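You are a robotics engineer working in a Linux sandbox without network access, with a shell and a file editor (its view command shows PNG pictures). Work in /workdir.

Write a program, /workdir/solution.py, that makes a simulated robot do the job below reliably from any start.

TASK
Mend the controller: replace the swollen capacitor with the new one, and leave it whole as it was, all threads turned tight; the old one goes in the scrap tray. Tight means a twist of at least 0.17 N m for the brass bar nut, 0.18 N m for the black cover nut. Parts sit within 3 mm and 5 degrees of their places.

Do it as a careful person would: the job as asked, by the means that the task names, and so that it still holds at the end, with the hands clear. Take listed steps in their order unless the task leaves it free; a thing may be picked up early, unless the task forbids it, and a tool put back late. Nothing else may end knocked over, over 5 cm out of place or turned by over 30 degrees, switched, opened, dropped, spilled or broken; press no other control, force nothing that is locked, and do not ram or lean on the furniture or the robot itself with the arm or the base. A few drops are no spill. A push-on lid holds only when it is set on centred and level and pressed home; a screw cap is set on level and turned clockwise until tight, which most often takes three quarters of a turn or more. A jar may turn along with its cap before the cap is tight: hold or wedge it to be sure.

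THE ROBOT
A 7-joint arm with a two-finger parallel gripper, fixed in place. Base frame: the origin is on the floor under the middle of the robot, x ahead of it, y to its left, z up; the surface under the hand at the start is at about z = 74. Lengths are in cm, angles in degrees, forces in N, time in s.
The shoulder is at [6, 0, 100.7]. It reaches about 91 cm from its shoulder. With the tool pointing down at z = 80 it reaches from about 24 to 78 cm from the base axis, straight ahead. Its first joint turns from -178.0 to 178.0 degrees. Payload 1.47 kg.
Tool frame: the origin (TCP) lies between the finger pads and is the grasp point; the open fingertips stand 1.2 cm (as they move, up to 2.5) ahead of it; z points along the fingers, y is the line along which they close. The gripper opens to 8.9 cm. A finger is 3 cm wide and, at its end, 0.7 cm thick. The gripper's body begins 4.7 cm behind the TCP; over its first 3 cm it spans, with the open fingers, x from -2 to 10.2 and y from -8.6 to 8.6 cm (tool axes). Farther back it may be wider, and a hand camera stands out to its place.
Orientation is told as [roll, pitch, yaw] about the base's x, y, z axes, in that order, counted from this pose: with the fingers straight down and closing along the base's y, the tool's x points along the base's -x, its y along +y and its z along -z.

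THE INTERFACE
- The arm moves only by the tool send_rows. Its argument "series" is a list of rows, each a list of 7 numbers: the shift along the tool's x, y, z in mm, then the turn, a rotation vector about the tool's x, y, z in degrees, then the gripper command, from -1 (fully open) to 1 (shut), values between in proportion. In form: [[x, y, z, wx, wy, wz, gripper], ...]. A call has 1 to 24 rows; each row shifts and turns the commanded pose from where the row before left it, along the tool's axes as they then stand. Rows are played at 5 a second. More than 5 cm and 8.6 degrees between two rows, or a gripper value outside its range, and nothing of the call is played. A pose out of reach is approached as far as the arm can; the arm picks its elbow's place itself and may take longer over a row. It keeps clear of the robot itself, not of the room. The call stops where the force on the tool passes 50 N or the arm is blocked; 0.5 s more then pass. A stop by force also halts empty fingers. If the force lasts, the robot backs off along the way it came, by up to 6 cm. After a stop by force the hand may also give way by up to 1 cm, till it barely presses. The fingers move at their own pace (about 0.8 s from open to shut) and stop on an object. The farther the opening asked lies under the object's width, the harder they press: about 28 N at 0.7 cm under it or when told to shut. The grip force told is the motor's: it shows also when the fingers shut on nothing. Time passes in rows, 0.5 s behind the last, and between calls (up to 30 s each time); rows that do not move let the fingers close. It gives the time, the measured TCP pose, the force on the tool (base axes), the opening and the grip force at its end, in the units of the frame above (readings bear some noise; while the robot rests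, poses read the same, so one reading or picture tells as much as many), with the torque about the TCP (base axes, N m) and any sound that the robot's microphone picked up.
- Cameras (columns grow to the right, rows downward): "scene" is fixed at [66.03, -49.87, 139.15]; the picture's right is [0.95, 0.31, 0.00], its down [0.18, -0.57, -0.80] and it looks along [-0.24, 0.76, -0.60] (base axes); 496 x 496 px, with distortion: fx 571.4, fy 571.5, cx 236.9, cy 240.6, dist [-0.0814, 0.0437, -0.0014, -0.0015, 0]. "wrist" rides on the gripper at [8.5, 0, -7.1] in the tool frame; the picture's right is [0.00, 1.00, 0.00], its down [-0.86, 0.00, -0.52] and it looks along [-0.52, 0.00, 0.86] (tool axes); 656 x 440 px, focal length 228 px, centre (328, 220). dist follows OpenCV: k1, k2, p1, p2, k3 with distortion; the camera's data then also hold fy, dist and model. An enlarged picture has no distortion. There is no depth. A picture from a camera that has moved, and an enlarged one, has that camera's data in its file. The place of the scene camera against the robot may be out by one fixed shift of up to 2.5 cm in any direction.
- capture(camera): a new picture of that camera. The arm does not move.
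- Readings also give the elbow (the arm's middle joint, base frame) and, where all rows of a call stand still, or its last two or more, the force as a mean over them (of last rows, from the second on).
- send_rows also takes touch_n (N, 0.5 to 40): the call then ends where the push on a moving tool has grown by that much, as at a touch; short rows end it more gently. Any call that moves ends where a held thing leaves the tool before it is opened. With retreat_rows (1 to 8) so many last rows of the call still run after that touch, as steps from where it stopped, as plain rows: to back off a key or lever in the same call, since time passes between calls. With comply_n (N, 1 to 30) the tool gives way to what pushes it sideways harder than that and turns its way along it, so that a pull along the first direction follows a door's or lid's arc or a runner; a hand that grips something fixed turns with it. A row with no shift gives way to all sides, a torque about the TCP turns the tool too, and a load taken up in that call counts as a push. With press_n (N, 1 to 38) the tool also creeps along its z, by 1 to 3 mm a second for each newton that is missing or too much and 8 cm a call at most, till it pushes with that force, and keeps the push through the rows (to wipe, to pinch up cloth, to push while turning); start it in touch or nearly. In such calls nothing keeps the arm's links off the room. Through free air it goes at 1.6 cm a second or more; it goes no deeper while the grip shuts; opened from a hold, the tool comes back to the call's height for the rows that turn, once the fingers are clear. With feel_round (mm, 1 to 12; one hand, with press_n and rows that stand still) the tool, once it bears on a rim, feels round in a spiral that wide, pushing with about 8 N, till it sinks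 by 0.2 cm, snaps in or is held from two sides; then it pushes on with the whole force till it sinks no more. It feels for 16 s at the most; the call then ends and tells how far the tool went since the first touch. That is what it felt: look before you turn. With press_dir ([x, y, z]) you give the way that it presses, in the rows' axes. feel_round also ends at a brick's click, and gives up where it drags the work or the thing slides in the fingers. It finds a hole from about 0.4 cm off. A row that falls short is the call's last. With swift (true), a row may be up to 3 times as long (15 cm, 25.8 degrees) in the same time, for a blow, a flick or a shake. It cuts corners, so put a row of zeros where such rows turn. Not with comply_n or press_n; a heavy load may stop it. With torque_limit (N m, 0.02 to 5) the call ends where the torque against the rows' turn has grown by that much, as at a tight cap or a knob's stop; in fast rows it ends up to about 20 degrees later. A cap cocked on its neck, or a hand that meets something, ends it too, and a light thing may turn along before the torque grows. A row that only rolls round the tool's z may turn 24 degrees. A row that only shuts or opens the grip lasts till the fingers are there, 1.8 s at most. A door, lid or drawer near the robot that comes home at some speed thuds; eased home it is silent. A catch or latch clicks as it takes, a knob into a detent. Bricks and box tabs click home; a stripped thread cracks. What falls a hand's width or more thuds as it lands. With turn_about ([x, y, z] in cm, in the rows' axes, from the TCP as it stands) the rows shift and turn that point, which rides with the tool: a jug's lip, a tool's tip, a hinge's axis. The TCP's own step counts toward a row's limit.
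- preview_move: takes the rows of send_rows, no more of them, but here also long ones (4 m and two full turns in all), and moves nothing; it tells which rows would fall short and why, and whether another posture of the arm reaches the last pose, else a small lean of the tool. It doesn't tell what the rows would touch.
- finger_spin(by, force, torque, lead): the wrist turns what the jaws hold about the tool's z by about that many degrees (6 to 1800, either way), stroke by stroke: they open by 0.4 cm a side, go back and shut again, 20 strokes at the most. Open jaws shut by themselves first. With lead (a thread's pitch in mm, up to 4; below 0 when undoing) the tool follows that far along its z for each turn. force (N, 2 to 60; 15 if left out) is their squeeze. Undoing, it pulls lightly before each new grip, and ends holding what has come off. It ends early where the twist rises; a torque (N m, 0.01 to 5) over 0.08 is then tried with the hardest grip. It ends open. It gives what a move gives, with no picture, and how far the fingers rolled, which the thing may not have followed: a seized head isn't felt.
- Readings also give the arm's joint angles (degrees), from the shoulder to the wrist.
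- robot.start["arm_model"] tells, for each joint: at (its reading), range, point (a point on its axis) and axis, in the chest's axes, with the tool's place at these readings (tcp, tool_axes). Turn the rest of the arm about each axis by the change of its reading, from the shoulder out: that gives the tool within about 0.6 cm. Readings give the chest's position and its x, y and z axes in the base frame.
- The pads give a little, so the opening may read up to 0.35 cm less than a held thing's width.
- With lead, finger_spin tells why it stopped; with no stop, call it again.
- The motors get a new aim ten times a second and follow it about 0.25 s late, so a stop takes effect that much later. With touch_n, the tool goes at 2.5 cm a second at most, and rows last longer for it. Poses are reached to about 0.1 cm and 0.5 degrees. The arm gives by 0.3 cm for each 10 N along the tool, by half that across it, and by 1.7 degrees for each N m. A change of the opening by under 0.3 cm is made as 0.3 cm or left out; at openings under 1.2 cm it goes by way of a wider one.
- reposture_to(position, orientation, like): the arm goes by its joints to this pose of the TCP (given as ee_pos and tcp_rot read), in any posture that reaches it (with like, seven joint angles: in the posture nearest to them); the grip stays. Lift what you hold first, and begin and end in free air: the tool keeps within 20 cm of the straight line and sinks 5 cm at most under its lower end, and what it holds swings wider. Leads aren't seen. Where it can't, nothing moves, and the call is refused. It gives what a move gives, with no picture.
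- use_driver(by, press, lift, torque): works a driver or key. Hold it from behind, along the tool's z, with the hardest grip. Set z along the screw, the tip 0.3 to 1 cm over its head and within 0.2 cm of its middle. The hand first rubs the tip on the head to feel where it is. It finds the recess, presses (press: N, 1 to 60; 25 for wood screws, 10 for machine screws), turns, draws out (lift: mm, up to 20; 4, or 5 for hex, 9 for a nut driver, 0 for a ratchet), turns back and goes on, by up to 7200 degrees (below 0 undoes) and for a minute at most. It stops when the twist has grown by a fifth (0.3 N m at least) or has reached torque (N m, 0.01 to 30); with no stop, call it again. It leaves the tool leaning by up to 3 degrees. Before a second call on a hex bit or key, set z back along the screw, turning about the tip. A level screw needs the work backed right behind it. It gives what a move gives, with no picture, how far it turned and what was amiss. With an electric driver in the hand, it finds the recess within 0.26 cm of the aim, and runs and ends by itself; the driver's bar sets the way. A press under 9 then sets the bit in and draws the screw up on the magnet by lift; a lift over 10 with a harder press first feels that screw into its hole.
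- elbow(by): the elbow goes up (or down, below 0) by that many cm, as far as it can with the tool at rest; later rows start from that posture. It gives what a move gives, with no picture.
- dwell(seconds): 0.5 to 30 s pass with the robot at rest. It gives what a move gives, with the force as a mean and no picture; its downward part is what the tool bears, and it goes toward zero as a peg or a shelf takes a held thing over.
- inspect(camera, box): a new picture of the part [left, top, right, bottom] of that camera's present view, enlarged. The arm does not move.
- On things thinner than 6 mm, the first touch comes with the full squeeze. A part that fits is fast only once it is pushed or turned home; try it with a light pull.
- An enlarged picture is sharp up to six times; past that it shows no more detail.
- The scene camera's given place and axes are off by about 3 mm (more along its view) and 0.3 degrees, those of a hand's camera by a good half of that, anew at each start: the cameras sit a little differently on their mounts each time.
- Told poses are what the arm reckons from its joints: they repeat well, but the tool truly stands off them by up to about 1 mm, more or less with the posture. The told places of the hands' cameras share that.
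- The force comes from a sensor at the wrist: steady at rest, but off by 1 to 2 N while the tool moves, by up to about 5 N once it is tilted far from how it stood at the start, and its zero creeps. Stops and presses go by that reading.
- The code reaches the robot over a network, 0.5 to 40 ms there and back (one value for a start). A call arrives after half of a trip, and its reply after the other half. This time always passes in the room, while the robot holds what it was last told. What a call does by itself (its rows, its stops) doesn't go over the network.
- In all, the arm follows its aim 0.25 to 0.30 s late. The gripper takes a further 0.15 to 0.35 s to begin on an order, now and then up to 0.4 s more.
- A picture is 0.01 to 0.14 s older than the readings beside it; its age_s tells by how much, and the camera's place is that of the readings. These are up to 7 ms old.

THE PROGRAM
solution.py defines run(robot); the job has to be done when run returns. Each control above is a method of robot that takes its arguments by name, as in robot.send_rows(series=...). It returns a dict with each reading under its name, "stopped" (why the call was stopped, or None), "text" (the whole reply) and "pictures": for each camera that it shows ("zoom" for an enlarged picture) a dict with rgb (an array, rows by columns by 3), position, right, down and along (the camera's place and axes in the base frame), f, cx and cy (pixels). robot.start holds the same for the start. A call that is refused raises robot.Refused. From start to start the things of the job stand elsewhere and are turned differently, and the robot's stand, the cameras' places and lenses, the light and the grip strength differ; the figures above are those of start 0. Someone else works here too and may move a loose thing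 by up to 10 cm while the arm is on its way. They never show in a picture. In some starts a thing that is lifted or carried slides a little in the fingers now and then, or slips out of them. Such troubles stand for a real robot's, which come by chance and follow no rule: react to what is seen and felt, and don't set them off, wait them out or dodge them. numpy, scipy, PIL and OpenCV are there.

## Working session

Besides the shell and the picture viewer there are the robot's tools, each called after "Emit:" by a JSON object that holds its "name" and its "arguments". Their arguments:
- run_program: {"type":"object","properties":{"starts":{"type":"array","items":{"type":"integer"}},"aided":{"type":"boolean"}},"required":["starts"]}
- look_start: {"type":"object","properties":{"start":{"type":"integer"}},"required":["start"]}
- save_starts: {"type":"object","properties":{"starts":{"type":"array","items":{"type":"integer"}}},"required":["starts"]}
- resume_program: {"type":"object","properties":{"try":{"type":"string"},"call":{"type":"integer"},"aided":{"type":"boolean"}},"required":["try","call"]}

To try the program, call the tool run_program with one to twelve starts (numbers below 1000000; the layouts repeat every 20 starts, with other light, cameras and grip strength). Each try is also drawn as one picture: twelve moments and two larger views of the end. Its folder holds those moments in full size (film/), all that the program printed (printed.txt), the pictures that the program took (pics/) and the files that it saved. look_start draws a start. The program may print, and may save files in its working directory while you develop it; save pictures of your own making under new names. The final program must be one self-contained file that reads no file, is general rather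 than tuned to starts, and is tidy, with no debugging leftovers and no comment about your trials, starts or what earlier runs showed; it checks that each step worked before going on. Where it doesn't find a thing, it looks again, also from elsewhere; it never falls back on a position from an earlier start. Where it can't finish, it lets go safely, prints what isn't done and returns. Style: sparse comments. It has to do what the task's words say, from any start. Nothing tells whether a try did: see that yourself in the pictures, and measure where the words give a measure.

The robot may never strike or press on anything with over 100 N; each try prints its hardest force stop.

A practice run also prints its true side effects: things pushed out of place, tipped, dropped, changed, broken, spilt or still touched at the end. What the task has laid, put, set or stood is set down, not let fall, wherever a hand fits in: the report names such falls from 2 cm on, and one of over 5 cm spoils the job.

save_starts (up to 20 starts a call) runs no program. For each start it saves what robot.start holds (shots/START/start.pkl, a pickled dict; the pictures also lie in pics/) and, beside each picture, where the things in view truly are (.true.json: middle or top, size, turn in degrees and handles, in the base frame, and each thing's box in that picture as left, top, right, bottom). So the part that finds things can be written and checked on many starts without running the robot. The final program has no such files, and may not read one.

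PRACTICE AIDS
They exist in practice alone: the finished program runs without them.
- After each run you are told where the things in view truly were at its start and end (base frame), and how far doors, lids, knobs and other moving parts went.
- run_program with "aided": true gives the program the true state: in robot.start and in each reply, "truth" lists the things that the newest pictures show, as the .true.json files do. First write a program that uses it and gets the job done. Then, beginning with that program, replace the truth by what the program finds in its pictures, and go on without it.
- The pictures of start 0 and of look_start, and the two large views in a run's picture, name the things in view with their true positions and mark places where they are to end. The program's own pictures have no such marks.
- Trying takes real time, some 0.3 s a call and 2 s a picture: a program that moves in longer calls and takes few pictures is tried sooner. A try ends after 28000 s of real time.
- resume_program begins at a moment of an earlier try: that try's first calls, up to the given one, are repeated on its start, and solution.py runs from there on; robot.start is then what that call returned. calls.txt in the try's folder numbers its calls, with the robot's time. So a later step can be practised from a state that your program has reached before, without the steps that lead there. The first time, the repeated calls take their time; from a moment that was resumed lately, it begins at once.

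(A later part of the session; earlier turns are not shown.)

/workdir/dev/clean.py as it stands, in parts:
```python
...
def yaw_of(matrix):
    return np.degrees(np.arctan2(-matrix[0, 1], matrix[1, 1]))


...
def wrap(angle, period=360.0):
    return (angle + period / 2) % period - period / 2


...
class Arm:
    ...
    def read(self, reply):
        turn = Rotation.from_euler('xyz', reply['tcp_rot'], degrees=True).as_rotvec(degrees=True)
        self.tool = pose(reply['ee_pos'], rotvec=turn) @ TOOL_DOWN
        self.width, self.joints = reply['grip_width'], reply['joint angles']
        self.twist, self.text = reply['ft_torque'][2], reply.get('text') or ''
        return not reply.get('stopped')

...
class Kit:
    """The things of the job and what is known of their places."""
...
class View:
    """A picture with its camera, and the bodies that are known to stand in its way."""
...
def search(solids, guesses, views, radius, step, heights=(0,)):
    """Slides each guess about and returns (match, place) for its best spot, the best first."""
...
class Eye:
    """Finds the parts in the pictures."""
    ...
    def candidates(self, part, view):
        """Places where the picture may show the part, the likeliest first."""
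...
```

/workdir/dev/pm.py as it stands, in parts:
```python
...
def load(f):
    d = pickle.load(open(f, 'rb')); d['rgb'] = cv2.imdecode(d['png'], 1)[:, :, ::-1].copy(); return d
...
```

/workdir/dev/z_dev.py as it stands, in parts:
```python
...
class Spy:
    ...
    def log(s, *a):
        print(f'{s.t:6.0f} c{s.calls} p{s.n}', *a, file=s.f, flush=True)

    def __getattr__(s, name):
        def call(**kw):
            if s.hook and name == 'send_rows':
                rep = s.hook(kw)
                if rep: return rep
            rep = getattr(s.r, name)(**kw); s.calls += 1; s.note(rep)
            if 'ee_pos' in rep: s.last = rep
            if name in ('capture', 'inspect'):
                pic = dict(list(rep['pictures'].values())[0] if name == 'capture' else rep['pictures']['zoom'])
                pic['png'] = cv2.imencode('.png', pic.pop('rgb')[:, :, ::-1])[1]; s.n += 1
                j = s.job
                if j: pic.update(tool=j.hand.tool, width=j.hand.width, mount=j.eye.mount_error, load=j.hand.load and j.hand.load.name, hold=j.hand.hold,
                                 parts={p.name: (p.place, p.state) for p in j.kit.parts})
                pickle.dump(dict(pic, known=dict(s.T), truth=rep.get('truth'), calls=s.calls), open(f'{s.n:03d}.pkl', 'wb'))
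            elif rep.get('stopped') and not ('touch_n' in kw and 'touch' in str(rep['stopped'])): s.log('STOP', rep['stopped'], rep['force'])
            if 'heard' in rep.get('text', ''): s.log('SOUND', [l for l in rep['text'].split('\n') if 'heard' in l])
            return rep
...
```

```bash
cd /workdir; cat > /tmp/t2.py <<'E'
import pickle,json,glob,time
exec(open('/workdir/dev/clean.py').read())
np.set_printoptions(precision=2,suppress=True,linewidth=200)
_s=search
for st in range(20):
    d=pickle.load(open(f'/workdir/shots/{st}/start.pkl','rb'))
    T=[t for t in json.load(open(glob.glob(f'/workdir/shots/{st}/pics/*scene*.true.json')[0]))['things'] if t['name']=='controller cover'][0]
    e=Eye.__new__(Eye); e.kit=Kit(); t=time.time()
    v=View(d['pictures']['scene']); c=e.candidates(e.kit.cover,v)
    print(st,round(time.time()-t,1),[( (p[:2,3]-T['centre'][:2]).round(1).tolist(),round(wrap(yaw_of(p)-T['yaw'])),round(float(search(e.kit.cover.solids,[p],[v],0,e.kit.cover.coarse_step)[0][0]),2)) for p in c[:3]])
E
OMP_NUM_THREADS=1 python /tmp/t2.py
```

```text
0 1.2 [([-0.0, 2.7], -1, 0.77), ([26.0, 24.8], 174, 0.5), ([-36.5, 64.3], 174, 0.43)]
1 1.2 [([-0.7, 2.6], -2, 0.81), ([8.6, -48.7], 3, 0.35), ([-59.2, 44.3], 163, 0.3)]
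2 1.1 [([0.1, 1.1], 1, 0.81), ([32.5, 69.1], 176, 0.5), ([-29.0, 98.6], 176, 0.43)]
3 1.2 [([2.8, -1.2], 2, 0.71), ([2.6, -0.9], -3, 0.7), ([9.1, 16.9], -3, 0.38)]
4 1.2 [([2.0, -0.1], -1, 0.76), ([29.7, -63.2], -88, 0.35), ([16.1, -64.5], 91, 0.34)]
5 1.0 [([-0.1, 3.5], 0, 0.75), ([0.7, -66.7], -82, 0.52), ([30.4, 28.3], -165, 0.46)]
6 1.0 [([2.0, 0.1], -3, 0.77), ([17.6, -73.3], -86, 0.39), ([45.0, 9.7], 53, 0.39)]
7 1.1 [([0.5, 0.4], 2, 0.77), ([-36.5, 58.1], 167, 0.4), ([-2.3, -40.1], 2, 0.37)]
8 1.0 [([-0.1, 2.1], 0, 0.76), ([-61.2, 8.0], -82, 0.35), ([-59.7, -2.6], -134, 0.37)]
9 1.2 [([2.1, -0.6], -2, 0.76), ([43.3, -86.9], -89, 0.36), ([13.1, -50.2], -95, 0.32)]
10 1.2 [([-0.1, 1.5], 3, 0.74), ([-35.6, 69.4], -167, 0.47), ([-46.0, 2.4], 178, 0.47)]
11 1.0 [([-0.5, 2.1], 0, 0.8), ([12.0, -50.9], -21, 0.48), ([-3.0, 43.8], 0, 0.45)]
12 0.8 [([2.8, -1.7], 0, 0.79), ([7.3, 22.2], -21, 0.44), ([14.6, 11.3], 159, 0.38)]
13 0.9 [([-1.3, 2.4], -2, 0.77), ([29.9, 30.6], -151, 0.5), ([-23.0, 35.8], 85, 0.46)]
14 1.2 [([1.9, -0.1], 3, 0.76), ([12.1, -85.5], -95, 0.34), ([24.4, -62.7], 90, 0.33)]
15 1.2 [([0.7, 1.1], 0, 0.84), ([1.0, 61.0], -5, 0.52), ([0.9, -37.9], -10, 0.45)]
16 1.2 [([-0.3, 2.7], 2, 0.76), ([-38.4, -5.0], -91, 0.54), ([30.9, 18.7], -173, 0.51)]
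17 1.2 [([-0.5, 0.8], 0, 0.81), ([6.1, -54.6], 159, 0.46), ([24.8, 24.2], -165, 0.46)]
18 1.2 [([3.2, -1.7], -1, 0.72), ([6.5, -82.9], -89, 0.55), ([6.3, -80.2], -73, 0.53)]
19 1.2 [([3.4, -0.3], -1, 0.71), ([4.6, 30.4], 61, 0.44), ([49.5, 14.3], 143, 0.4)]
```

Emit:
{"name": "run_program", "arguments": {"starts": [0,5], "aided": true}}

```text
start 0: the program ran to its end; ended at 1121 s after 785 calls; force stops 0; side effects: none; picture: runs/023_start0/film.png
truly, at the start (base frame, cm): new capacitor middle [68.2, 10.6, 77.5], turned 45.0 degrees; controller cover middle [48.7, 23.8, 81.1], turned -45.0 degrees; black cover nut middle [52.6, 19.9, 85.5], turned -45.0 degrees; scrap tray top [58.6, -0.9, 75.3], turned -45.0 degrees; blue kit board middle [45.8, 22.4, 76.0], turned -45.0 degrees; controller chassis middle [48.7, 23.8, 80.1], turned -45.0 degrees
truly, at the end (base frame, cm): controller cover middle [48.6, 24.0, 81.1], turned -46.0 degrees; black cover nut middle [52.4, 20.0, 85.5], turned -89.0 degrees; swollen capacitor middle [58.6, -1.2, 77.6], turned 45.0 degrees; scrap tray top [58.5, -0.9, 75.3], turned -45.0 degrees; controller chassis middle [48.6, 23.9, 80.1], turned -46.0 degrees; blue kit board middle [45.8, 22.5, 76.0], turned -45.0 degrees; controller leaflet middle [66.1, 43.1, 87.3], turned -50.0 degrees; scrap tray middle [58.5, -0.9, 76.6], turned -45.0 degrees
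The controller is mended.
time 1120.8 calls 785 cpu 53

start 5: the program ran to its end; ended at 1196 s after 833 calls; force stops 0; side effects: none; picture: runs/023_start5/film.png
truly, at the start (base frame, cm): new capacitor middle [68.8, 30.4, 77.5], turned 49.0 degrees; controller cover middle [48.5, 42.2, 81.1], turned -41.0 degrees; black cover nut middle [52.6, 38.6, 85.5], turned -41.0 degrees; scrap tray top [60.0, 18.2, 75.3], turned -41.0 degrees; scrap tray middle [60.0, 18.2, 76.6], turned -41.0 degrees
truly, at the end (base frame, cm): controller cover middle [48.3, 42.3, 81.1], turned -41.0 degrees; black cover nut middle [52.4, 38.6, 85.5], turned -36.0 degrees; swollen capacitor middle [60.3, 18.0, 77.6], turned 49.0 degrees; scrap tray top [59.9, 18.2, 75.3], turned -41.0 degrees; controller chassis middle [48.3, 42.2, 80.1], turned -41.0 degrees; blue kit board middle [45.7, 40.6, 76.0], turned -41.0 degrees; controller leaflet middle [69.8, 61.4, 87.3], turned -42.0 degrees; scrap tray middle [59.9, 18.2, 76.6], turned -41.0 degrees
While taking off the cover: the cover slipped out.
While taking off the cover: the fingers missed the cover.
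The controller is mended.
time 1195.9 calls 833 cpu 72
```

```bash
cd /workdir; cut -c1-230 runs/023_start0/log.txt
```

```text
     1 c3 p2 candidates cover [[48.7, 26.5, 74.9], [74.0, 49.8, 74.9], [41.8, -14.1, 74.9], [11.7, 88.9, 74.9], [1.6, 88.4, 74.9], [40.6, -11.3, 74.9], [9.3, 91.3, 74.9], [12.5, 15.5, 74.9]] 
     6 c7 p3 candidates cover [[48.2, 23.5, 74.9], [86.5, 27.3, 74.9], [26.3, -18.1, 74.9], [32.5, -1.3, 74.9], [26.3, -18.7, 74.9], [22.9, 3.9, 74.9], [15.5, -3.2, 74.9], [18.2, -21.9, 74.9]] 
    18 c16 p6 accept cover True [0.53 0.53] att 0 at [ 0.  -0.   6.2] yaw 0.0 tilt 0 | err [-0.11 -0.29  0.  ] dyaw 0.4 ttilt 0 
    18 c16 p6 examine cover True 
    28 c20 p7 calibrate [-0.11  0.25  0.17] 0.57 
    39 c30 p10 candidates scrap tray [[57.7, -1.4, 74.9], [-7.0, -23.9, 74.9], [2.7, -21.0, 74.9], [52.3, -68.9, 74.9]] 
    51 c39 p13 accept scrap tray True [0.82 0.79] att 0 at [ 24.51 -10.53   1.61] yaw 179.9 tilt 0 | err [-0.01 -0.2  -0.09] dyaw 0.3 ttilt 0 
    51 c39 p13 examine scrap tray True 
    58 c42 p14 candidates new capacitor [[67.9, 11.1, 77.2], [68.1, 10.9, 77.2], [25.6, -25.9, 77.2], [3.4, -9.1, 77.2], [27.5, 18.1, 77.2], [82.6, -38.5, 77.2], [39.0, -28.6, 77.2], [44.5, -43.4, 77.2]] [8s]
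    78 c52 p17 accept new capacitor True [0.75 0.75 0.75 0.75 0.75 0.74 0.63 0.63 0.63 0.61 0.59 0.59] att 0 at [23.17  4.61  2.51] yaw -90.0 tilt 0 | err [-0.09  0.01 -0.09] dyaw 0.4 ttilt 90 
    78 c52 p17 examine new capacitor True [15s]
    78 c52 p17 attempt =========== finding the things True [30s]
    99 c55 p18 accept cover True [0.78] att 0 at [-0.   0.   6.2] yaw 0.0 tilt 0 | err [-0.09 -0.03  0.  ] dyaw 0.1 ttilt 0 
   102 c59 p19 accept cover nut True [0.85] att 0 at [ 5.42 -0.01 10.6 ] yaw 2.9 tilt 0 | err [-0.18 -0.04 -0.  ] dyaw 3.0 ttilt 0 
   116 c65 p19 take cover nut w 3.2 [ 5.42 -0.01 12.5 ] yaw 150 tilt 0 off [ 0.01 -0.08 -0.05] 
-240:-0.01    120 c67 p19 STOP stopped in row 4: the force on the tool changed by as much as was asked; the commanded pose now lies on the row's line, as far along as the tool got [3.9, -1.7, 0.0]
   121 c68 p19 STOP stopped in row 3: the force on the tool changed by as much as was asked; the commanded pose now lies on the row's line, as far along as the tool got [3.5, -2.2, 0.0]
TUG False -240:-0.04 -240:-0.03 -240:-0.04 -240:-0.02 -240:-0.04    163 c88 p19 STOP stopped in row 3: the force on the tool changed by as much as was asked; the commanded pose now lies on the row's line, as far along as the tool 
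   164 c89 p19 STOP stopped in row 3: the force on the tool changed by as much as was asked; the commanded pose now lies on the row's line, as far along as the tool got [-0.4, -0.2, -0.1]
TUG False -240:-0.04    174 c95 p19 STOP stopped in row 4: the force on the tool changed by as much as was asked; the commanded pose now lies on the row's line, as far along as the tool got [0.3, -0.4, -0.1]
   175 c96 p19 STOP stopped in row 2: the force on the tool changed by as much as was asked; the commanded pose now lies on the row's line, as far along as the tool got [0.2, -0.4, 0.1]
TUG False -240:-0.01    184 c101 p19 STOP stopped in row 3: the force on the tool changed by as much as was asked; the commanded pose now lies on the row's line, as far along as the tool got [-0.2, 0.1, 0.1]
   186 c102 p19 STOP stopped in row 3: the force on the tool changed by as much as was asked; the commanded pose now lies on the row's line, as far along as the tool got [-0.1, 0.1, 0.1]
TUG False -240:-0.01 TUG True
   207 c112 p20 check_hold cover nut 0.66 hold [-0.05 -0.01  2.09] at [17.01 -1.5   4.39] yaw 59.7 tilt 0 | err [-0.05  0.05 -0.11] dyaw -29.2 ttilt 0 
   213 c115 p20 STOP stopped in row 8: the force on the tool changed by as much as was asked; the commanded pose now lies on the row's line, as far along as the tool got [0.0, -0.1, 0.3]
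   214 c116 p20 STOP stopped in row 3: the force on the tool changed by as much as was asked; the commanded pose now lies on the row's line, as far along as the tool got [-0.2, 0.0, 0.5]
   214 c116 p20 lower True [-0.01 -0.05 -0.12] F [-0.2, 0.0, 0.5] [17.09 -1.52  2.97] yaw -153 tilt 0 
   215 c118 p21 check_hold cover nut 0.66 hold [-0.03 -0.03  2.07] at [17.05 -1.51  0.9 ] yaw 60.2 tilt 0 | err [-0.01  0.04 -0.1 ] dyaw -28.7 ttilt 0 
   230 c125 p22 accept cover nut True [0.92] att 0 at [17.06 -1.56  0.9 ] yaw 54.2 tilt 0 | err [-0.   -0.02 -0.1 ] dyaw -35.7 ttilt 0 
   230 c125 p22 attempt =========== taking off the cover nut True 
   235 c129 p23 accept cover True [0.79] att 0 at [0.  0.  6.2] yaw 0.0 tilt 0 | err [-0.06  0.02  0.  ] dyaw 0.1 ttilt 0 
   247 c134 p23 take cover w 1.4 [-0.7  0.  12.5] yaw -180 tilt 0 off [-0.02  0.03  0.04] 
   260 c139 p24 check_hold cover 0.81 hold [ 0.76 -0.02 11.98] at [-26.    -1.95   6.97] yaw 90.0 tilt 0 | err [-0.04  0.01 -0.13] dyaw 0.1 ttilt 0 
   264 c142 p24 STOP stopped in row 7: the force on the tool changed by as much as was asked; the commanded pose now lies on the row's line, as far along as the tool got [0.1, 0.0, -2.5]
   265 c143 p24 STOP stopped in row 3: the force on the tool changed by as much as was asked; the commanded pose now lies on the row's line, as far along as the tool got [0.2, 0.0, -2.4]
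   265 c143 p24 lower True [-0.03 -0.02 -0.09] F [0.2, 0.0, -2.4] [-25.96  -2.8   11.89] yaw -90 tilt 0 
   266 c145 p25 check_hold cover 0.79 hold [ 0.76 -0.05 12.  ] at [-26.    -2.01   5.5 ] yaw 90.0 tilt 0 | err [-0.11  0.03 -0.1 ] dyaw 0.1 ttilt 0 
   275 c151 p26 accept cover True [0.85] att 0 at [-25.99  -2.07   5.5 ] yaw 90.0 tilt 0 | err [-0.03 -0.11 -0.1 ] dyaw 0.1 ttilt 0 
   275 c151 p26 attempt =========== taking off the cover True 
   278 c154 p27 accept chassis True [0.64] att 0 at [ 0.  -0.   5.2] yaw 0.0 tilt 0 | err [-0.05  0.    0.  ] dyaw 0.2 ttilt 0 
   284 c158 p28 accept bar nut True [0.94] att 0 at [-2.25 -5.69  6.7 ] yaw 5.9 tilt 0 | err [-0.08 -0.11 -0.1 ] dyaw 6.2 ttilt 0 
   293 c163 p28 take bar nut w 2.44 [-2.25 -5.69  8.75] yaw -132 tilt 0 off [-0.01 -0.   -0.09] 
-84:-0.01    296 c165 p28 STOP stopped in row 4: the force on the tool changed by as much as was asked; the commanded pose now lies on the row's line, as far along as the tool got [0.7, -2.7, 0.1]
   297 c166 p28 STOP stopped in row 3: the force on the tool changed by as much as was asked; the commanded pose now lies on the row's line, as far along as the tool got [0.8, -2.6, 0.0]
TUG False -84:-0.03 -84:-0.03 -84:-0.02 -84:0.02 -84:0.01 -84:-0.03 -84:-0.03 -84:-0.03 -84:-0.03 -84:-0.02 -84:-0.02 -84:-0.03 -84:0.02 -84:-0.01 -84:0.02    376 c222 p28 STOP stopped in row 3: the force on the tool changed by as
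   377 c223 p28 STOP stopped in row 2: the force on the tool changed by as much as was asked; the commanded pose now lies on the row's line, as far along as the tool got [0.8, 0.3, 0.0]
TUG False -84:-0.03    383 c228 p28 STOP stopped in row 3: the force on the tool changed by as much as was asked; the commanded pose now lies on the row's line, as far along as the tool got [0.6, 0.5, 0.1]
   384 c229 p28 STOP stopped in row 2: the force on the tool changed by as much as was asked; the commanded pose now lies on the row's line, as far along as the tool got [0.7, 0.5, 0.1]
TUG False -84:-0.02    391 c235 p28 STOP stopped in row 3: the force on the tool changed by as much as was asked; the commanded pose now lies on the row's line, as far along as the tool got [-0.1, 0.4, 0.0]
   392 c236 p28 STOP stopped in row 3: the force on the tool changed by as much as was asked; the commanded pose now lies on the row's line, as far along as the tool got [0.0, 0.4, -0.1]
TUG False -84:-0.02    400 c242 p28 STOP stopped in row 3: the force on the tool changed by as much as was asked; the commanded pose now lies on the row's line, as far along as the tool got [1.7, -2.0, -0.1]
   401 c243 p28 STOP stopped in row 3: the force on the tool changed by as much as was asked; the commanded pose now lies on the row's line, as far along as the tool got [1.6, -2.2, -0.1]
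TUG False -84:0.02    408 c248 p28 STOP stopped in row 3: the force on the tool changed by as much as was asked; the commanded pose now lies on the row's line, as far along as the tool got [-0.1, 0.1, 0.0]
   409 c249 p28 STOP stopped in row 3: the force on the tool changed by as much as was asked; the commanded pose now lies on the row's line, as far along as the tool got [-0.1, 0.1, 0.0]
TUG False -84:0.00    417 c255 p28 STOP stopped in row 4: the force on the tool changed by as much as was asked; the commanded pose now lies on the row's line, as far along as the tool got [0.3, 0.3, 0.0]
   418 c256 p28 STOP stopped in row 3: the force on the tool changed by as much as was asked; the commanded pose now lies on the row's line, as far along as the tool got [0.2, 0.4, 0.0]
TUG False -84:0.00    425 c261 p28 STOP stopped in row 3: the force on the tool changed by as much as was asked; the commanded pose now lies on the row's line, as far along as the tool got [0.2, 0.3, 0.1]
   426 c262 p28 STOP stopped in row 3: the force on the tool changed by as much as was asked; the commanded pose now lies on the row's line, as far along as the tool got [0.0, 0.3, 0.0]
TUG False -84:0.00    433 c267 p28 STOP stopped in row 3: the force on the tool changed by as much as was asked; the commanded pose now lies on the row's line, as far along as the tool got [0.2, 0.4, 0.1]
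   434 c268 p28 STOP stopped in row 3: the force on the tool changed by as much as was asked; the commanded pose now lies on the row's line, as far along as the tool got [0.0, 0.3, 0.1]
TUG False -84:-0.01    440 c273 p28 STOP stopped in row 3: the force on the tool changed by as much as was asked; the commanded pose now lies on the row's line, as far along as the tool got [0.1, 0.2, -0.1]
   441 c274 p28 STOP stopped in row 3: the force on the tool changed by as much as was asked; the commanded pose now lies on the row's line, as far along as the tool got [0.0, 0.2, -0.1]
TUG False -84:-0.01    448 c279 p28 STOP stopped in row 4: the force on the tool changed by as much as was asked; the commanded pose now lies on the row's line, as far along as the tool got [0.2, 0.4, 0.0]
   449 c280 p28 STOP stopped in row 3: the force on the tool changed by as much as was asked; the commanded pose now lies on the row's line, as far along as the tool got [0.0, 0.3, 0.0]
TUG False -84:0.00 TUG True
   463 c290 p29 check_hold bar nut 0.72 hold [ 0.04 -0.03  2.13] at [  4.96 -12.44   4.06] yaw 59.7 tilt 0 | err [-0.06  0.1  -0.14] dyaw -29.1 ttilt 0 
   468 c293 p29 STOP stopped in row 7: the force on the tool changed by as much as was asked; the commanded pose now lies on the row's line, as far along as the tool got [-0.1, 0.4, 0.6]
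   469 c294 p29 STOP stopped in row 3: the force on the tool changed by as much as was asked; the commanded pose now lies on the row's line, as far along as the tool got [-0.1, 0.4, 0.5]
   469 c294 p29 lower True [ 0.   -0.03 -0.08] F [-0.1, 0.4, 0.5] [  5.07 -12.55   2.9 ] yaw -78 tilt 0 
   470 c296 p30 check_hold bar nut 0.79 hold [ 0.07 -0.01  2.09] at [  5.04 -12.48   0.81] yaw 59.9 tilt 1 | err [-0.04  0.13 -0.09] dyaw -28.9 ttilt 0 
   480 c303 p31 accept bar nut True [0.95] att 0 at [  5.   -12.6    0.81] yaw 53.9 tilt 0 | err [-0.09  0.01  0.01] dyaw -33.9 ttilt 0 
   480 c303 p31 attempt =========== taking off the bar nut True 
   486 c307 p32 accept chassis True [0.71] att 0 at [-0.   0.   5.2] yaw 0.0 tilt 0 | err [-0.1  -0.03  0.  ] dyaw 0.2 ttilt 0 
   490 c311 p33 accept clamp bar True [0.96] att 0 at [-2.22 -1.45  6.55] yaw -0.1 tilt 0 | err [-0.13 -0.01  0.05] dyaw 0.1 ttilt 0 
   499 c316 p33 take clamp bar w 1.2 [-2.22 -1.45  8.7 ] yaw -90 tilt 0 off [-0.02 -0.01 -0.04] 
   508 c321 p34 check_hold clamp bar 0.76 hold [ 0.09 -0.04  2.19] at [ -5.94 -12.89   2.47] yaw -89.7 tilt 0 | err [ 0.01 -0.01 -0.03] dyaw 0.5 ttilt 0 
   512 c324 p34 STOP stopped in row 6: the force on the tool changed by as much as was asked; the commanded pose now lies on the row's line, as far along as the tool got [-0.3, 0.5, 0.0]
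   513 c325 p34 STOP stopped in row 3: the force on the tool changed by as much as was asked; the commanded pose now lies on the row's line, as far along as the tool got [0.2, 0.2, 0.4]
   513 c325 p34 lower True [-0.03  0.01 -0.  ] F [0.2, 0.2, 0.4] [ -6.07 -13.01   3.19] yaw 179 tilt 0 
   514 c327 p35 check_hold clamp bar 0.78 hold [ 0.08 -0.04  2.16] at [ -6.   -12.98   1.03] yaw -90.3 tilt 0 | err [-0.05  0.05  0.03] dyaw -0.1 ttilt 0 
   525 c333 p36 accept clamp bar True [0.98] att 0 at [ -6.06 -13.05   1.03] yaw -89.8 tilt 0 | err [-0.11 -0.02  0.03] dyaw 0.4 ttilt 0 
   525 c333 p36 attempt =========== taking off the clamp bar True 
   528 c336 p37 accept chassis True [0.67] att 0 at [-0.   0.   5.2] yaw 0.0 tilt 0 | err [-0.08  0.01  0.  ] dyaw 0.2 ttilt 0 
   533 c340 p38 accept swollen capacitor True [0.71] att 0 at [-3.49 -1.49  3.2 ] yaw -90.4 tilt 0 | err [-0.1  -0.01 -0.  ] dyaw -0.2 ttilt 90 
   542 c345 p38 take swollen capacitor w 4.48 [-4.64 -1.48  4.4 ] yaw -0 tilt 0 off [ 0.02 -0.02 -0.05] 
   552 c350 p39 accept scrap tray True [0.93] att 0 at [ 24.13 -10.72   1.61] yaw 180.0 tilt 0 | err [-0.39 -0.17 -0.09] dyaw 0.1 ttilt 0 
   557 c354 p40 check_hold swollen capacitor 0.51 hold [-0.59 -0.02  1.21] at [ 24.79 -10.71   6.97] yaw -89.8 tilt 1 | err [-0.08  0.04  0.07] dyaw 0.4 ttilt 90 
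   563 c357 p40 STOP stopped in row 6: the force on the tool changed by as much as was asked; the commanded pose now lies on the row's line, as far along as the tool got [0.3, 0.4, -0.1]
   565 c358 p40 STOP stopped in row 4: the force on the tool changed by as much as was asked; the commanded pose now lies on the row's line, as far along as the tool got [0.1, 0.7, 0.1]
   565 c358 p40 lower True [-0.    0.07  0.12] F [0.1, 0.7, 0.1] [ 23.62 -10.69   3.92] yaw -0 tilt 1 
   566 c360 p41 check_hold swollen capacitor 0.49 hold [-0.55 -0.01  1.21] at [ 24.76 -10.7    2.72] yaw -89.9 tilt 0 | err [-0.11  0.05  0.02] dyaw 0.3 ttilt 91 
   573 c366 p42 accept swollen capacitor True [0.69] att 0 at [ 24.74 -10.7    2.72] yaw -89.7 tilt 0 | err [-0.13  0.05  0.12] dyaw 0.4 ttilt 90 
   573 c366 p42 attempt =========== scrapping the swollen capacitor True 
   577 c370 p43 accept chassis True [0.74] att 0 at [ 0.  -0.   5.2] yaw 0.0 tilt 0 | err [-0.08 -0.03  0.  ] dyaw 0.2 ttilt 0 
   584 c374 p44 accept new capacitor True [0.82] att 0 at [23.14  4.46  2.51] yaw -90.0 tilt 0 | err [-0.07 -0.1  -0.09] dyaw 0.2 ttilt 90 
   593 c379 p44 take new capacitor w 4.48 [21.99  4.46  3.71] yaw 0 tilt 0 off [-0.01  0.   -0.06] 
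   604 c384 p45 check_hold new capacitor 0.57 hold [-0.51  0.01  1.22] at [-3.45 -1.49  9.  ] yaw -89.4 tilt 0 | err [-0.06 -0.04 -0.1 ] dyaw 0.7 ttilt 90 
   612 c387 p45 STOP stopped in row 7: the force on the tool changed by as much as was asked; the commanded pose now lies on the row's line, as far along as the tool got [0.8, 0.4, 0.3]
   613 c388 p45 STOP stopped in row 3: the force on the tool changed by as much as was asked; the commanded pose now lies on the row's line, as far along as the tool got [1.3, 0.4, 0.4]
   613 c388 p45 lower True [-0.05  0.03 -0.02] F [1.3, 0.4, 0.4] [-4.54 -1.46  4.4 ] yaw -1 tilt 0 
   614 c390 p46 check_hold new capacitor 0.61 hold [-0.5  -0.02  1.24] at [-3.44 -1.49  3.17] yaw -90.3 tilt 1 | err [-0.04 -0.04 -0.03] dyaw -0.2 ttilt 90 
   621 c396 p47 accept new capacitor True [0.88] att 0 at [-3.47 -1.49  3.2 ] yaw -90.1 tilt 0 | err [-0.08 -0.04 -0.  ] dyaw 0.0 ttilt 90 
   621 c396 p47 attempt =========== fitting the new capacitor True 
   624 c399 p48 accept chassis True [0.68] att 0 at [0.  0.  5.2] yaw 0.0 tilt 0 | err [-0.07 -0.02  0.  ] dyaw 0.2 ttilt 0 
   631 c403 p49 accept clamp bar True [0.97] att 0 at [ -6.08 -13.08   1.03] yaw -89.8 tilt 0 | err [-0.11 -0.03  0.03] dyaw 0.4 ttilt 0 
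   639 c408 p49 take clamp bar w 1.2 [ -6.08 -13.08   3.18] yaw 0 tilt 0 off [ 0.04 -0.02 -0.03] 
   646 c412 p50 check_hold clamp bar 0.79 hold [-0.07 -0.03  2.26] at [-2.26 -1.55  9.03] yaw -179.5 tilt 0 | err [-0.07 -0.01 -0.07] dyaw 0.7 ttilt 0 
   652 c415 p50 STOP stopped in row 8: the force on the tool changed by as much as was asked; the commanded pose now lies on the row's line, as far along as the tool got [0.5, 0.6, 0.5]
   653 c416 p50 STOP stopped in row 3: the force on the tool changed by as much as was asked; the commanded pose now lies on the row's line, as far along as the tool got [0.5, 0.7, 0.8]
   653 c416 p50 lower True [-0.   -0.03 -0.07] F [0.5, 0.7, 0.8] [-2.15 -1.41  8.74] yaw -90 tilt 0 
   654 c418 p51 check_hold clamp bar 0.68 hold [-0.08 -0.04  2.25] at [-2.2  -1.48  6.49] yaw -180.0 tilt 0 | err [-0.08 -0.02 -0.01] dyaw 0.2 ttilt 0 
   662 c424 p52 accept clamp bar True [0.93] att 0 at [-2.22 -1.52  6.55] yaw -0.1 tilt 0 | err [-0.1  -0.06  0.05] dyaw 0.1 ttilt 0 
   662 c424 p52 attempt =========== fitting the clamp bar True 
   664 c427 p53 accept chassis True [0.69] att 0 at [0.  0.  5.2] yaw 0.0 tilt 0 | err [-0.11 -0.04  0.  ] dyaw 0.2 ttilt 0 
   670 c431 p54 stud_seat 0.70 moved [-0.08  0.06 -0.  ] 
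   675 c435 p55 accept bar nut True [0.93] att 0 at [  5.07 -12.58   0.81] yaw 56.9 tilt 0 | err [-0.08 -0.01  0.01] dyaw -30.9 ttilt 0 
   682 c440 p55 take bar nut w 2.48 [  5.07 -12.58   2.86] yaw -3 tilt 0 off [-0.04 -0.01 -0.03] 
   688 c444 p56 check_hold bar nut 0.71 hold [ 0.03 -0.04  2.12] at [-2.31 -5.59  9.33] yaw 12.0 tilt 1 | err [-0.13  0.03 -0.07] dyaw -31.8 ttilt 1 
   693 c447 p56 STOP stopped in row 6: the force on the tool changed by as much as was asked; the commanded pose now lies on the row's line, as far along as the tool got [0.9, 0.5, 0.3]
   694 c448 p56 STOP stopped in row 4: the force on the tool changed by as much as was asked; the commanded pose now lies on the row's line, as far along as the tool got [1.4, 0.7, 0.4]
   694 c448 p56 lower True [-0.01  0.02 -0.05] F [1.4, 0.7, 0.4] [-2.26 -5.58  9.42] yaw -48 tilt 1 
   695 c450 p57 check_hold bar nut 0.76 hold [ 0.04 -0.04  2.06] at [-2.3  -5.62  7.36] yaw 12.0 tilt 1 | err [-0.13 -0.   -0.04] dyaw -31.8 ttilt 0 
84:0.03 84:0.02 84:0.02 84:0.02 84:0.01    720 c468 p57 STOP stopped in row 6: the force on the tool changed by as much as was asked; the commanded pose now lies on the row's line, as far along as the tool got [0.7, 0.3, -0.1]
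   721 c469 p57 STOP stopped in row 3: the force on the tool changed by as much as was asked; the commanded pose now lies on the row's line, as far along as the tool got [0.4, 0.3, -0.1]
TUG False 84:0.02 84:0.02 84:0.02 84:0.00 84:0.00 84:0.02 84:0.02 84:0.00 84:0.02 84:0.01 84:0.01 12:0.02 12:0.02 12:0.01 12:0.01 12:0.03 12:0.00 12:0.02 12:0.01 12:-0.01 12:-0.03 12:-0.03 12:-0.03 12:-0.02 12:0.02 12:0.02 12:-0.0
   891 c618 p59 accept bar nut True [0.94] att 0 at [-2.23 -5.64  6.7 ] yaw -0.1 tilt 0 | err [-0.06 -0.01 -0.1 ] dyaw -29.1 ttilt 0 
   891 c618 p59 attempt =========== fitting the bar nut True [3s]
   893 c621 p60 accept chassis True [0.68] att 0 at [-0.   0.   5.2] yaw 0.0 tilt 0 | err [-0.03 -0.09  0.  ] dyaw 0.0 ttilt 0 
   897 c624 p61 accept cover True [0.86] att 0 at [-25.94  -1.99   5.5 ] yaw 90.1 tilt 0 | err [-0.02 -0.02 -0.1 ] dyaw 0.1 ttilt 0 
   907 c629 p61 take cover w 1.4 [-25.94  -2.69  11.8 ] yaw -90 tilt 0 off [ 0.   -0.02  0.06] 
   918 c634 p62 check_hold cover 0.73 hold [ 0.74 -0.09 11.83] at [ 0.01  0.06 14.72] yaw 0.0 tilt 0 | err [-0.01 -0.02 -0.08] dyaw 0.0 ttilt 0 
   927 c638 p62 STOP stopped in row 5: the force on the tool changed by as much as was asked; the commanded pose now lies on the row's line, as far along as the tool got [2.0, 1.0, -2.8]
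   929 c639 p62 STOP stopped in row 4: the force on the tool changed by as much as was asked; the commanded pose now lies on the row's line, as far along as the tool got [2.7, 1.4, -2.3]
   930 c640 p62 STOP stopped in row 3: the force on the tool changed by as much as was asked; the commanded pose now lies on the row's line, as far along as the tool got [1.7, 1.5, -2.7]
   930 c640 p62 lower True [-0.05  0.04 -0.09] F [1.7, 1.5, -2.7] [-0.75  0.01 12.34] yaw 180 tilt 0 
   931 c642 p63 check_hold cover 0.77 hold [ 0.72 -0.1  11.83] at [-0.07  0.01  6.12] yaw -0.0 tilt 0 | err [-0.09  0.07 -0.08] dyaw -0.0 ttilt 0 
   942 c648 p64 accept cover True [0.78] att 0 at [-0.  -0.   6.2] yaw 0.0 tilt 0 | err [-0.04 -0.05  0.  ] dyaw -0.1 ttilt 0 
   942 c648 p64 attempt =========== fitting the cover True 
   944 c651 p65 accept cover True [0.79] att 0 at [0.  0.  6.2] yaw 0.0 tilt 0 | err [-0.06 -0.04  0.  ] dyaw -0.1 ttilt 0 
   948 c655 p66 stud_seat 0.67 moved [0.12 0.12 0.  ] 
   954 c659 p67 accept cover nut True [0.92] att 0 at [17.27 -1.36  0.9 ] yaw 48.5 tilt 0 | err [-0.04 -0.03 -0.1 ] dyaw -41.7 ttilt 0 
   970 c665 p67 take cover nut w 3.12 [17.27 -1.36  2.8 ] yaw -162 tilt 0 off [ 0.   -0.01  0.02] 
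   981 c669 p68 check_hold cover nut 0.60 hold [-0.01 -0.01  1.91] at [ 5.57  0.11 12.89] yaw -119.8 tilt 0 | err [ 0.07 -0.02 -0.21] dyaw -41.9 ttilt 0 
   986 c672 p68 STOP stopped in row 6: the force on the tool changed by as much as was asked; the commanded pose now lies on the row's line, as far along as the tool got [0.0, -2.0, -1.0]
   987 c673 p68 STOP stopped in row 3: the force on the tool changed by as much as was asked; the commanded pose now lies on the row's line, as far along as the tool got [0.8, 0.4, 0.2]
   987 c673 p68 lower True [ 0.02  0.02 -0.07] F [0.8, 0.4, 0.2] [ 5.64  0.1  13.09] yaw 30 tilt 1 
   988 c675 p69 check_hold cover nut 0.55 hold [-0.07 -0.02  1.78] at [ 5.65  0.22 11.36] yaw -119.8 tilt 4 | err [-0.06  0.03 -0.04] dyaw 43.1 ttilt 3 
240:0.02 240:0.02   1001 c681 p69 STOP stopped in row 4: the force on the tool changed by as much as was asked; the commanded pose now lies on the row's line, as far along as the tool got [1.8, -1.5, 0.6]
  1002 c682 p69 STOP stopped in row 2: the force on the tool changed by as much as was asked; the commanded pose now lies on the row's line, as far along as the tool got [2.0, -1.5, 0.5]
TUG False 240:0.03 240:0.01 240:0.00 240:-0.02 12:-0.01 12:-0.01 12:0.00 12:0.00 12:0.00 12:0.04 12:0.03 12:0.04 12:0.03 12:0.02 12:0.03 12:0.04 12:0.02 12:0.04 12:0.03 12:0.04 12:0.02 12:0.01 12:0.03 12:0.03 12:0.01 12:0.00 12:0.
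  1114 c784 p71 accept cover nut True [0.83] att 0 at [ 5.47 -0.08 10.6 ] yaw 2.9 tilt 0 | err [-0.13 -0.02 -0.  ] dyaw -43.6 ttilt 0 
  1114 c784 p71 attempt =========== fitting the cover nut True 
```

View /workdir/runs/023_start0/film.png

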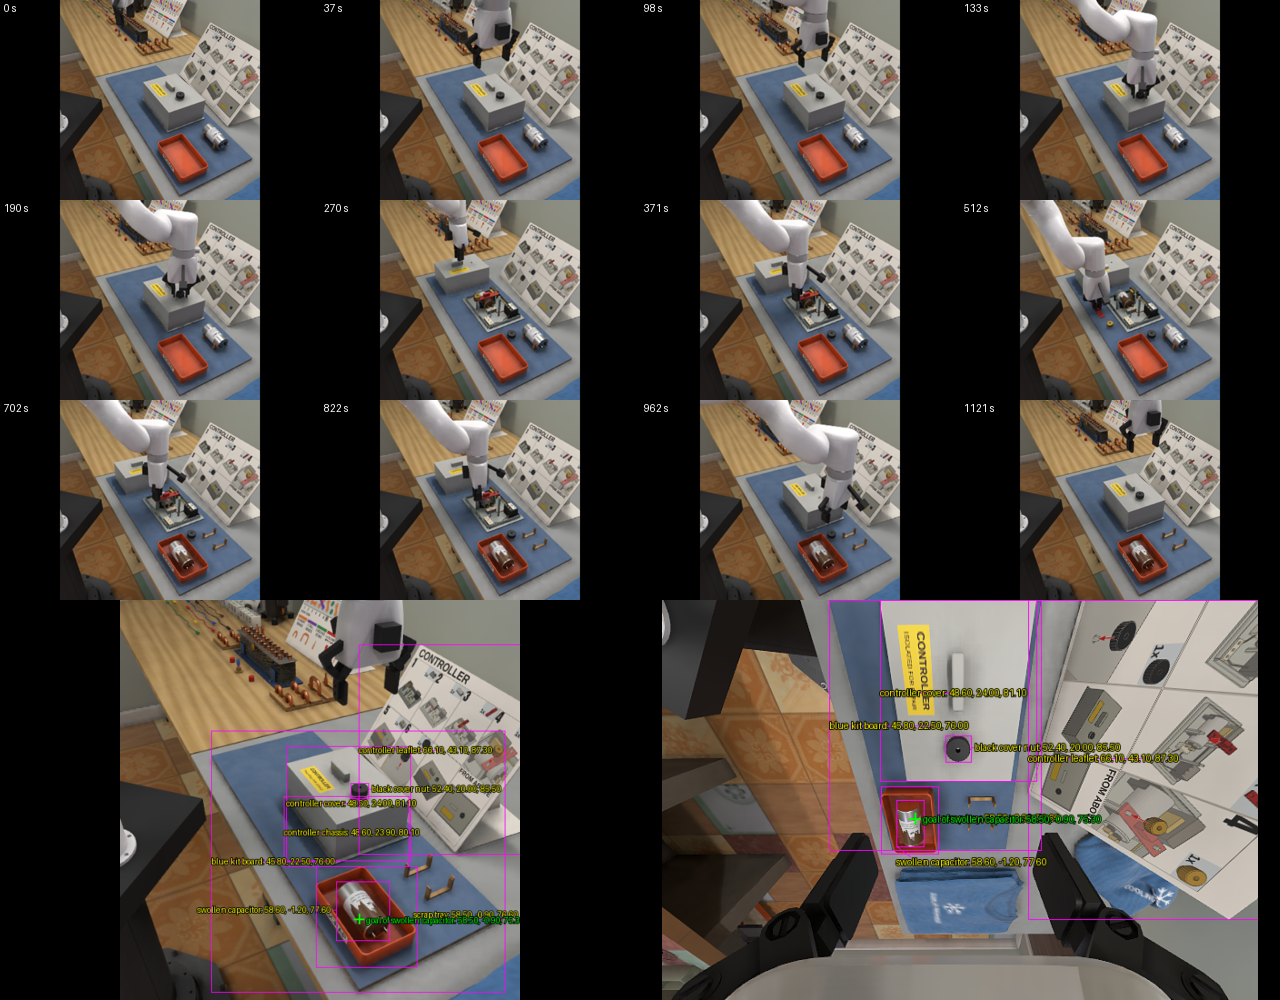

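```bash
cd /workdir; grep -l 'controller leaflet' shots/*/pics/*.true.json; cat > dev/lg.sh <<'E'
#!/bin/bash
# lg.sh folder : compact log
sed -E 's/ +[0-9]+ c[0-9]+ p[0-9]+ STOP stopped in row [0-9]+: the force on the tool changed.*$//' $1/log.txt | sed -E 's/-?[0-9]+:-?0\.0[0-9] //g; s/TUG (False|True) ?//g; s/  +/ /g' | grep -v '^ *$'
E
chmod +x dev/lg.sh; sed -i "s/not ('touch_n' in kw and 'touch' in str(rep\['stopped'\]))/'as much as was asked' not in str(rep['stopped'])/" dev/z_dev.py
dev/lg.sh runs/023_start5 | sed -n '/taking off the cover nut/,/taking off the cover True/p' | cut -c1-220; for s in 0 5; do dev/lg.sh runs/023_start$s | grep -o '^12:[-0-9:. ]*'; done; dev/lg.sh runs/023_start5 | grep -E 'new capacitor|stud|calib'| cut -c1-220
```

```text
shots/10/pics/000_scene.true.json
shots/10/pics/000_wrist.true.json
 242 c130 p22 attempt =========== taking off the cover nut True 
 247 c134 p23 accept cover True [0.87] att 0 at [-0. 0. 6.2] yaw 0.0 tilt 0 | err [-0.09 0. 0. ] dyaw -0.5 ttilt 0 
 258 c139 p23 take cover w 1.4 [-0.7 0. 12.5] yaw -180 tilt 0 off [ 0.01 -0.03 0.04] 
 266 c141 p23 STOP stopped in row 11: the held thing left the tool; the commanded pose is now the measured one [0.1, -0.3, -0.2]
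 266 c141 p23 SOUND ['heard: thud']
 268 c142 p23 TROUBLE the cover slipped out < attempt put_aside carry set_down travel go play
 274 c146 p24 candidates cover [[28.5, 57.3, 74.9], [25.5, 29.1, 74.9], [24.8, 20.4, 74.9], [38.6, -12.9, 74.9], [5.4, 43.0, 74.9], [30.5, 8.1, 74.9], [13.9, 74.3, 74.9]] [6s]
 291 c155 p27 accept cover True [0.83 0.83] att 0 at [-24.71 -1.89 5.54] yaw 85.2 tilt 0 | err [ 0.04 0.05 -0.06] dyaw -0.2 ttilt 0 
 291 c155 p27 examine cover True [4s]
 305 c161 p27 TROUBLE the fingers missed the cover < attempt put_aside carry pick take
 312 c166 p28 candidates cover [[24.0, 54.4, 74.9], [31.5, 7.2, 74.9], [25.8, 19.9, 74.9], [17.1, 39.3, 74.9], [40.5, -12.5, 74.9], [4.0, 45.2, 74.9], [23.3, 85.6, 74.9]] [6s]
 329 c175 p31 accept cover True [0.81 0.81] att 0 at [-26.48 -6.89 5.53] yaw 85.3 tilt 0 | err [ 0.01 0.04 -0.07] dyaw -0.1 ttilt 0 
 329 c175 p31 examine cover True [3s]
 341 c180 p31 take cover w 1.4 [-26.53 -7.59 11.83] yaw -95 tilt 0 off [ 0.01 -0. -0.02] 
 344 c184 p32 check_hold cover 0.80 hold [ 0.67 0.02 11.85] at [-25.96 -2. 7.2 ] yaw 90.1 tilt 0 | err [ 0.01 0.07 -0. ] dyaw -0.3 ttilt 0 
 350 c188 p32 lower True [0.02 0.04 0.02] F [0.0, -0.4, -1.4] [-26.04 -2.69 11.87] yaw -90 tilt 0 
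 351 c190 p33 check_hold cover 0.78 hold [ 0.67 -0.01 11.87] at [-26.06 -1.97 5.6 ] yaw 89.6 tilt 0 | err [ 0.05 0.1 -0. ] dyaw 0.1 ttilt 0 
 360 c196 p34 accept cover True [0.85] att 0 at [-26.12 -2.03 5.6 ] yaw 89.9 tilt 0 | err [-0.01 0.03 -0. ] dyaw -0.6 ttilt 0 
 360 c196 p34 attempt =========== taking off the cover True [21s]
12:0.21 12:0.10 12:0.30 12:0.18 12:0.29 12:0.24 886 
12:0.20 12:0.17 12:0.52 12:0.65 12:0.40 1111 
12:0.20 12:0.30 12:0.27 12:0.12 12:0.30 962 
12:0.10 12:0.18 12:0.45 12:0.62 12:0.49 1186 
 33 c21 p7 calibrate [ 0.14 -0.03 0.16] 0.62 
 64 c43 p14 candidates new capacitor [[68.9, 30.6, 77.2], [11.1, 3.1, 77.2], [34.4, 19.4, 77.2], [28.9, 23.6, 77.2], [83.1, -15.4, 77.2], [87.1, -16.1, 77.2], [18.6, -74.9, 77.2], [87.1, 0.6, 77.2]] [8s]
 84 c53 p17 accept new capacitor True [0.78 0.78 0.77 0.77 0.72 0.71 0.7 0.7 0.68 0.53 0.53 0.53] att 0 at [23.05 4.55 2.56] yaw -89.6 tilt 0 | err [ 0.03 -0.01 -0.04] dyaw -0.1 ttilt 90 
 84 c53 p17 examine new capacitor True [15s]
 667 c421 p52 accept new capacitor True [0.81] att 0 at [23.13 4.54 2.56] yaw -90.1 tilt 0 | err [-0.04 0.03 -0.04] dyaw -0.4 ttilt 90 
 676 c426 p52 take new capacitor w 4.48 [21.98 4.55 3.76] yaw -0 tilt 0 off [ 0.05 -0.03 -0.13] 
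 687 c431 p53 check_hold new capacitor 0.69 hold [-0.55 0. 1.2 ] at [-3.48 -1.43 9.03] yaw -89.8 tilt 1 | err [-0.05 0.02 0.03] dyaw -0.2 ttilt 90 
 696 c437 p54 check_hold new capacitor 0.71 hold [-0.59 -0.01 1.23] at [-3.43 -1.5 3.25] yaw -90.2 tilt 0 | err [-0.06 0.02 0.05] dyaw -0.5 ttilt 90 
 704 c443 p55 accept new capacitor True [0.9] att 0 at [-3.44 -1.49 3.2 ] yaw -90.1 tilt 0 | err [-0.08 0.03 0. ] dyaw -0.5 ttilt 90 
 704 c443 p55 attempt =========== fitting the new capacitor True 
 751 c478 p62 stud_seat 0.74 moved [-0.06 -0.02 0. ] 
 1022 c701 p74 stud_seat 0.80 moved [ 0.05 -0.04 0. ] 
```

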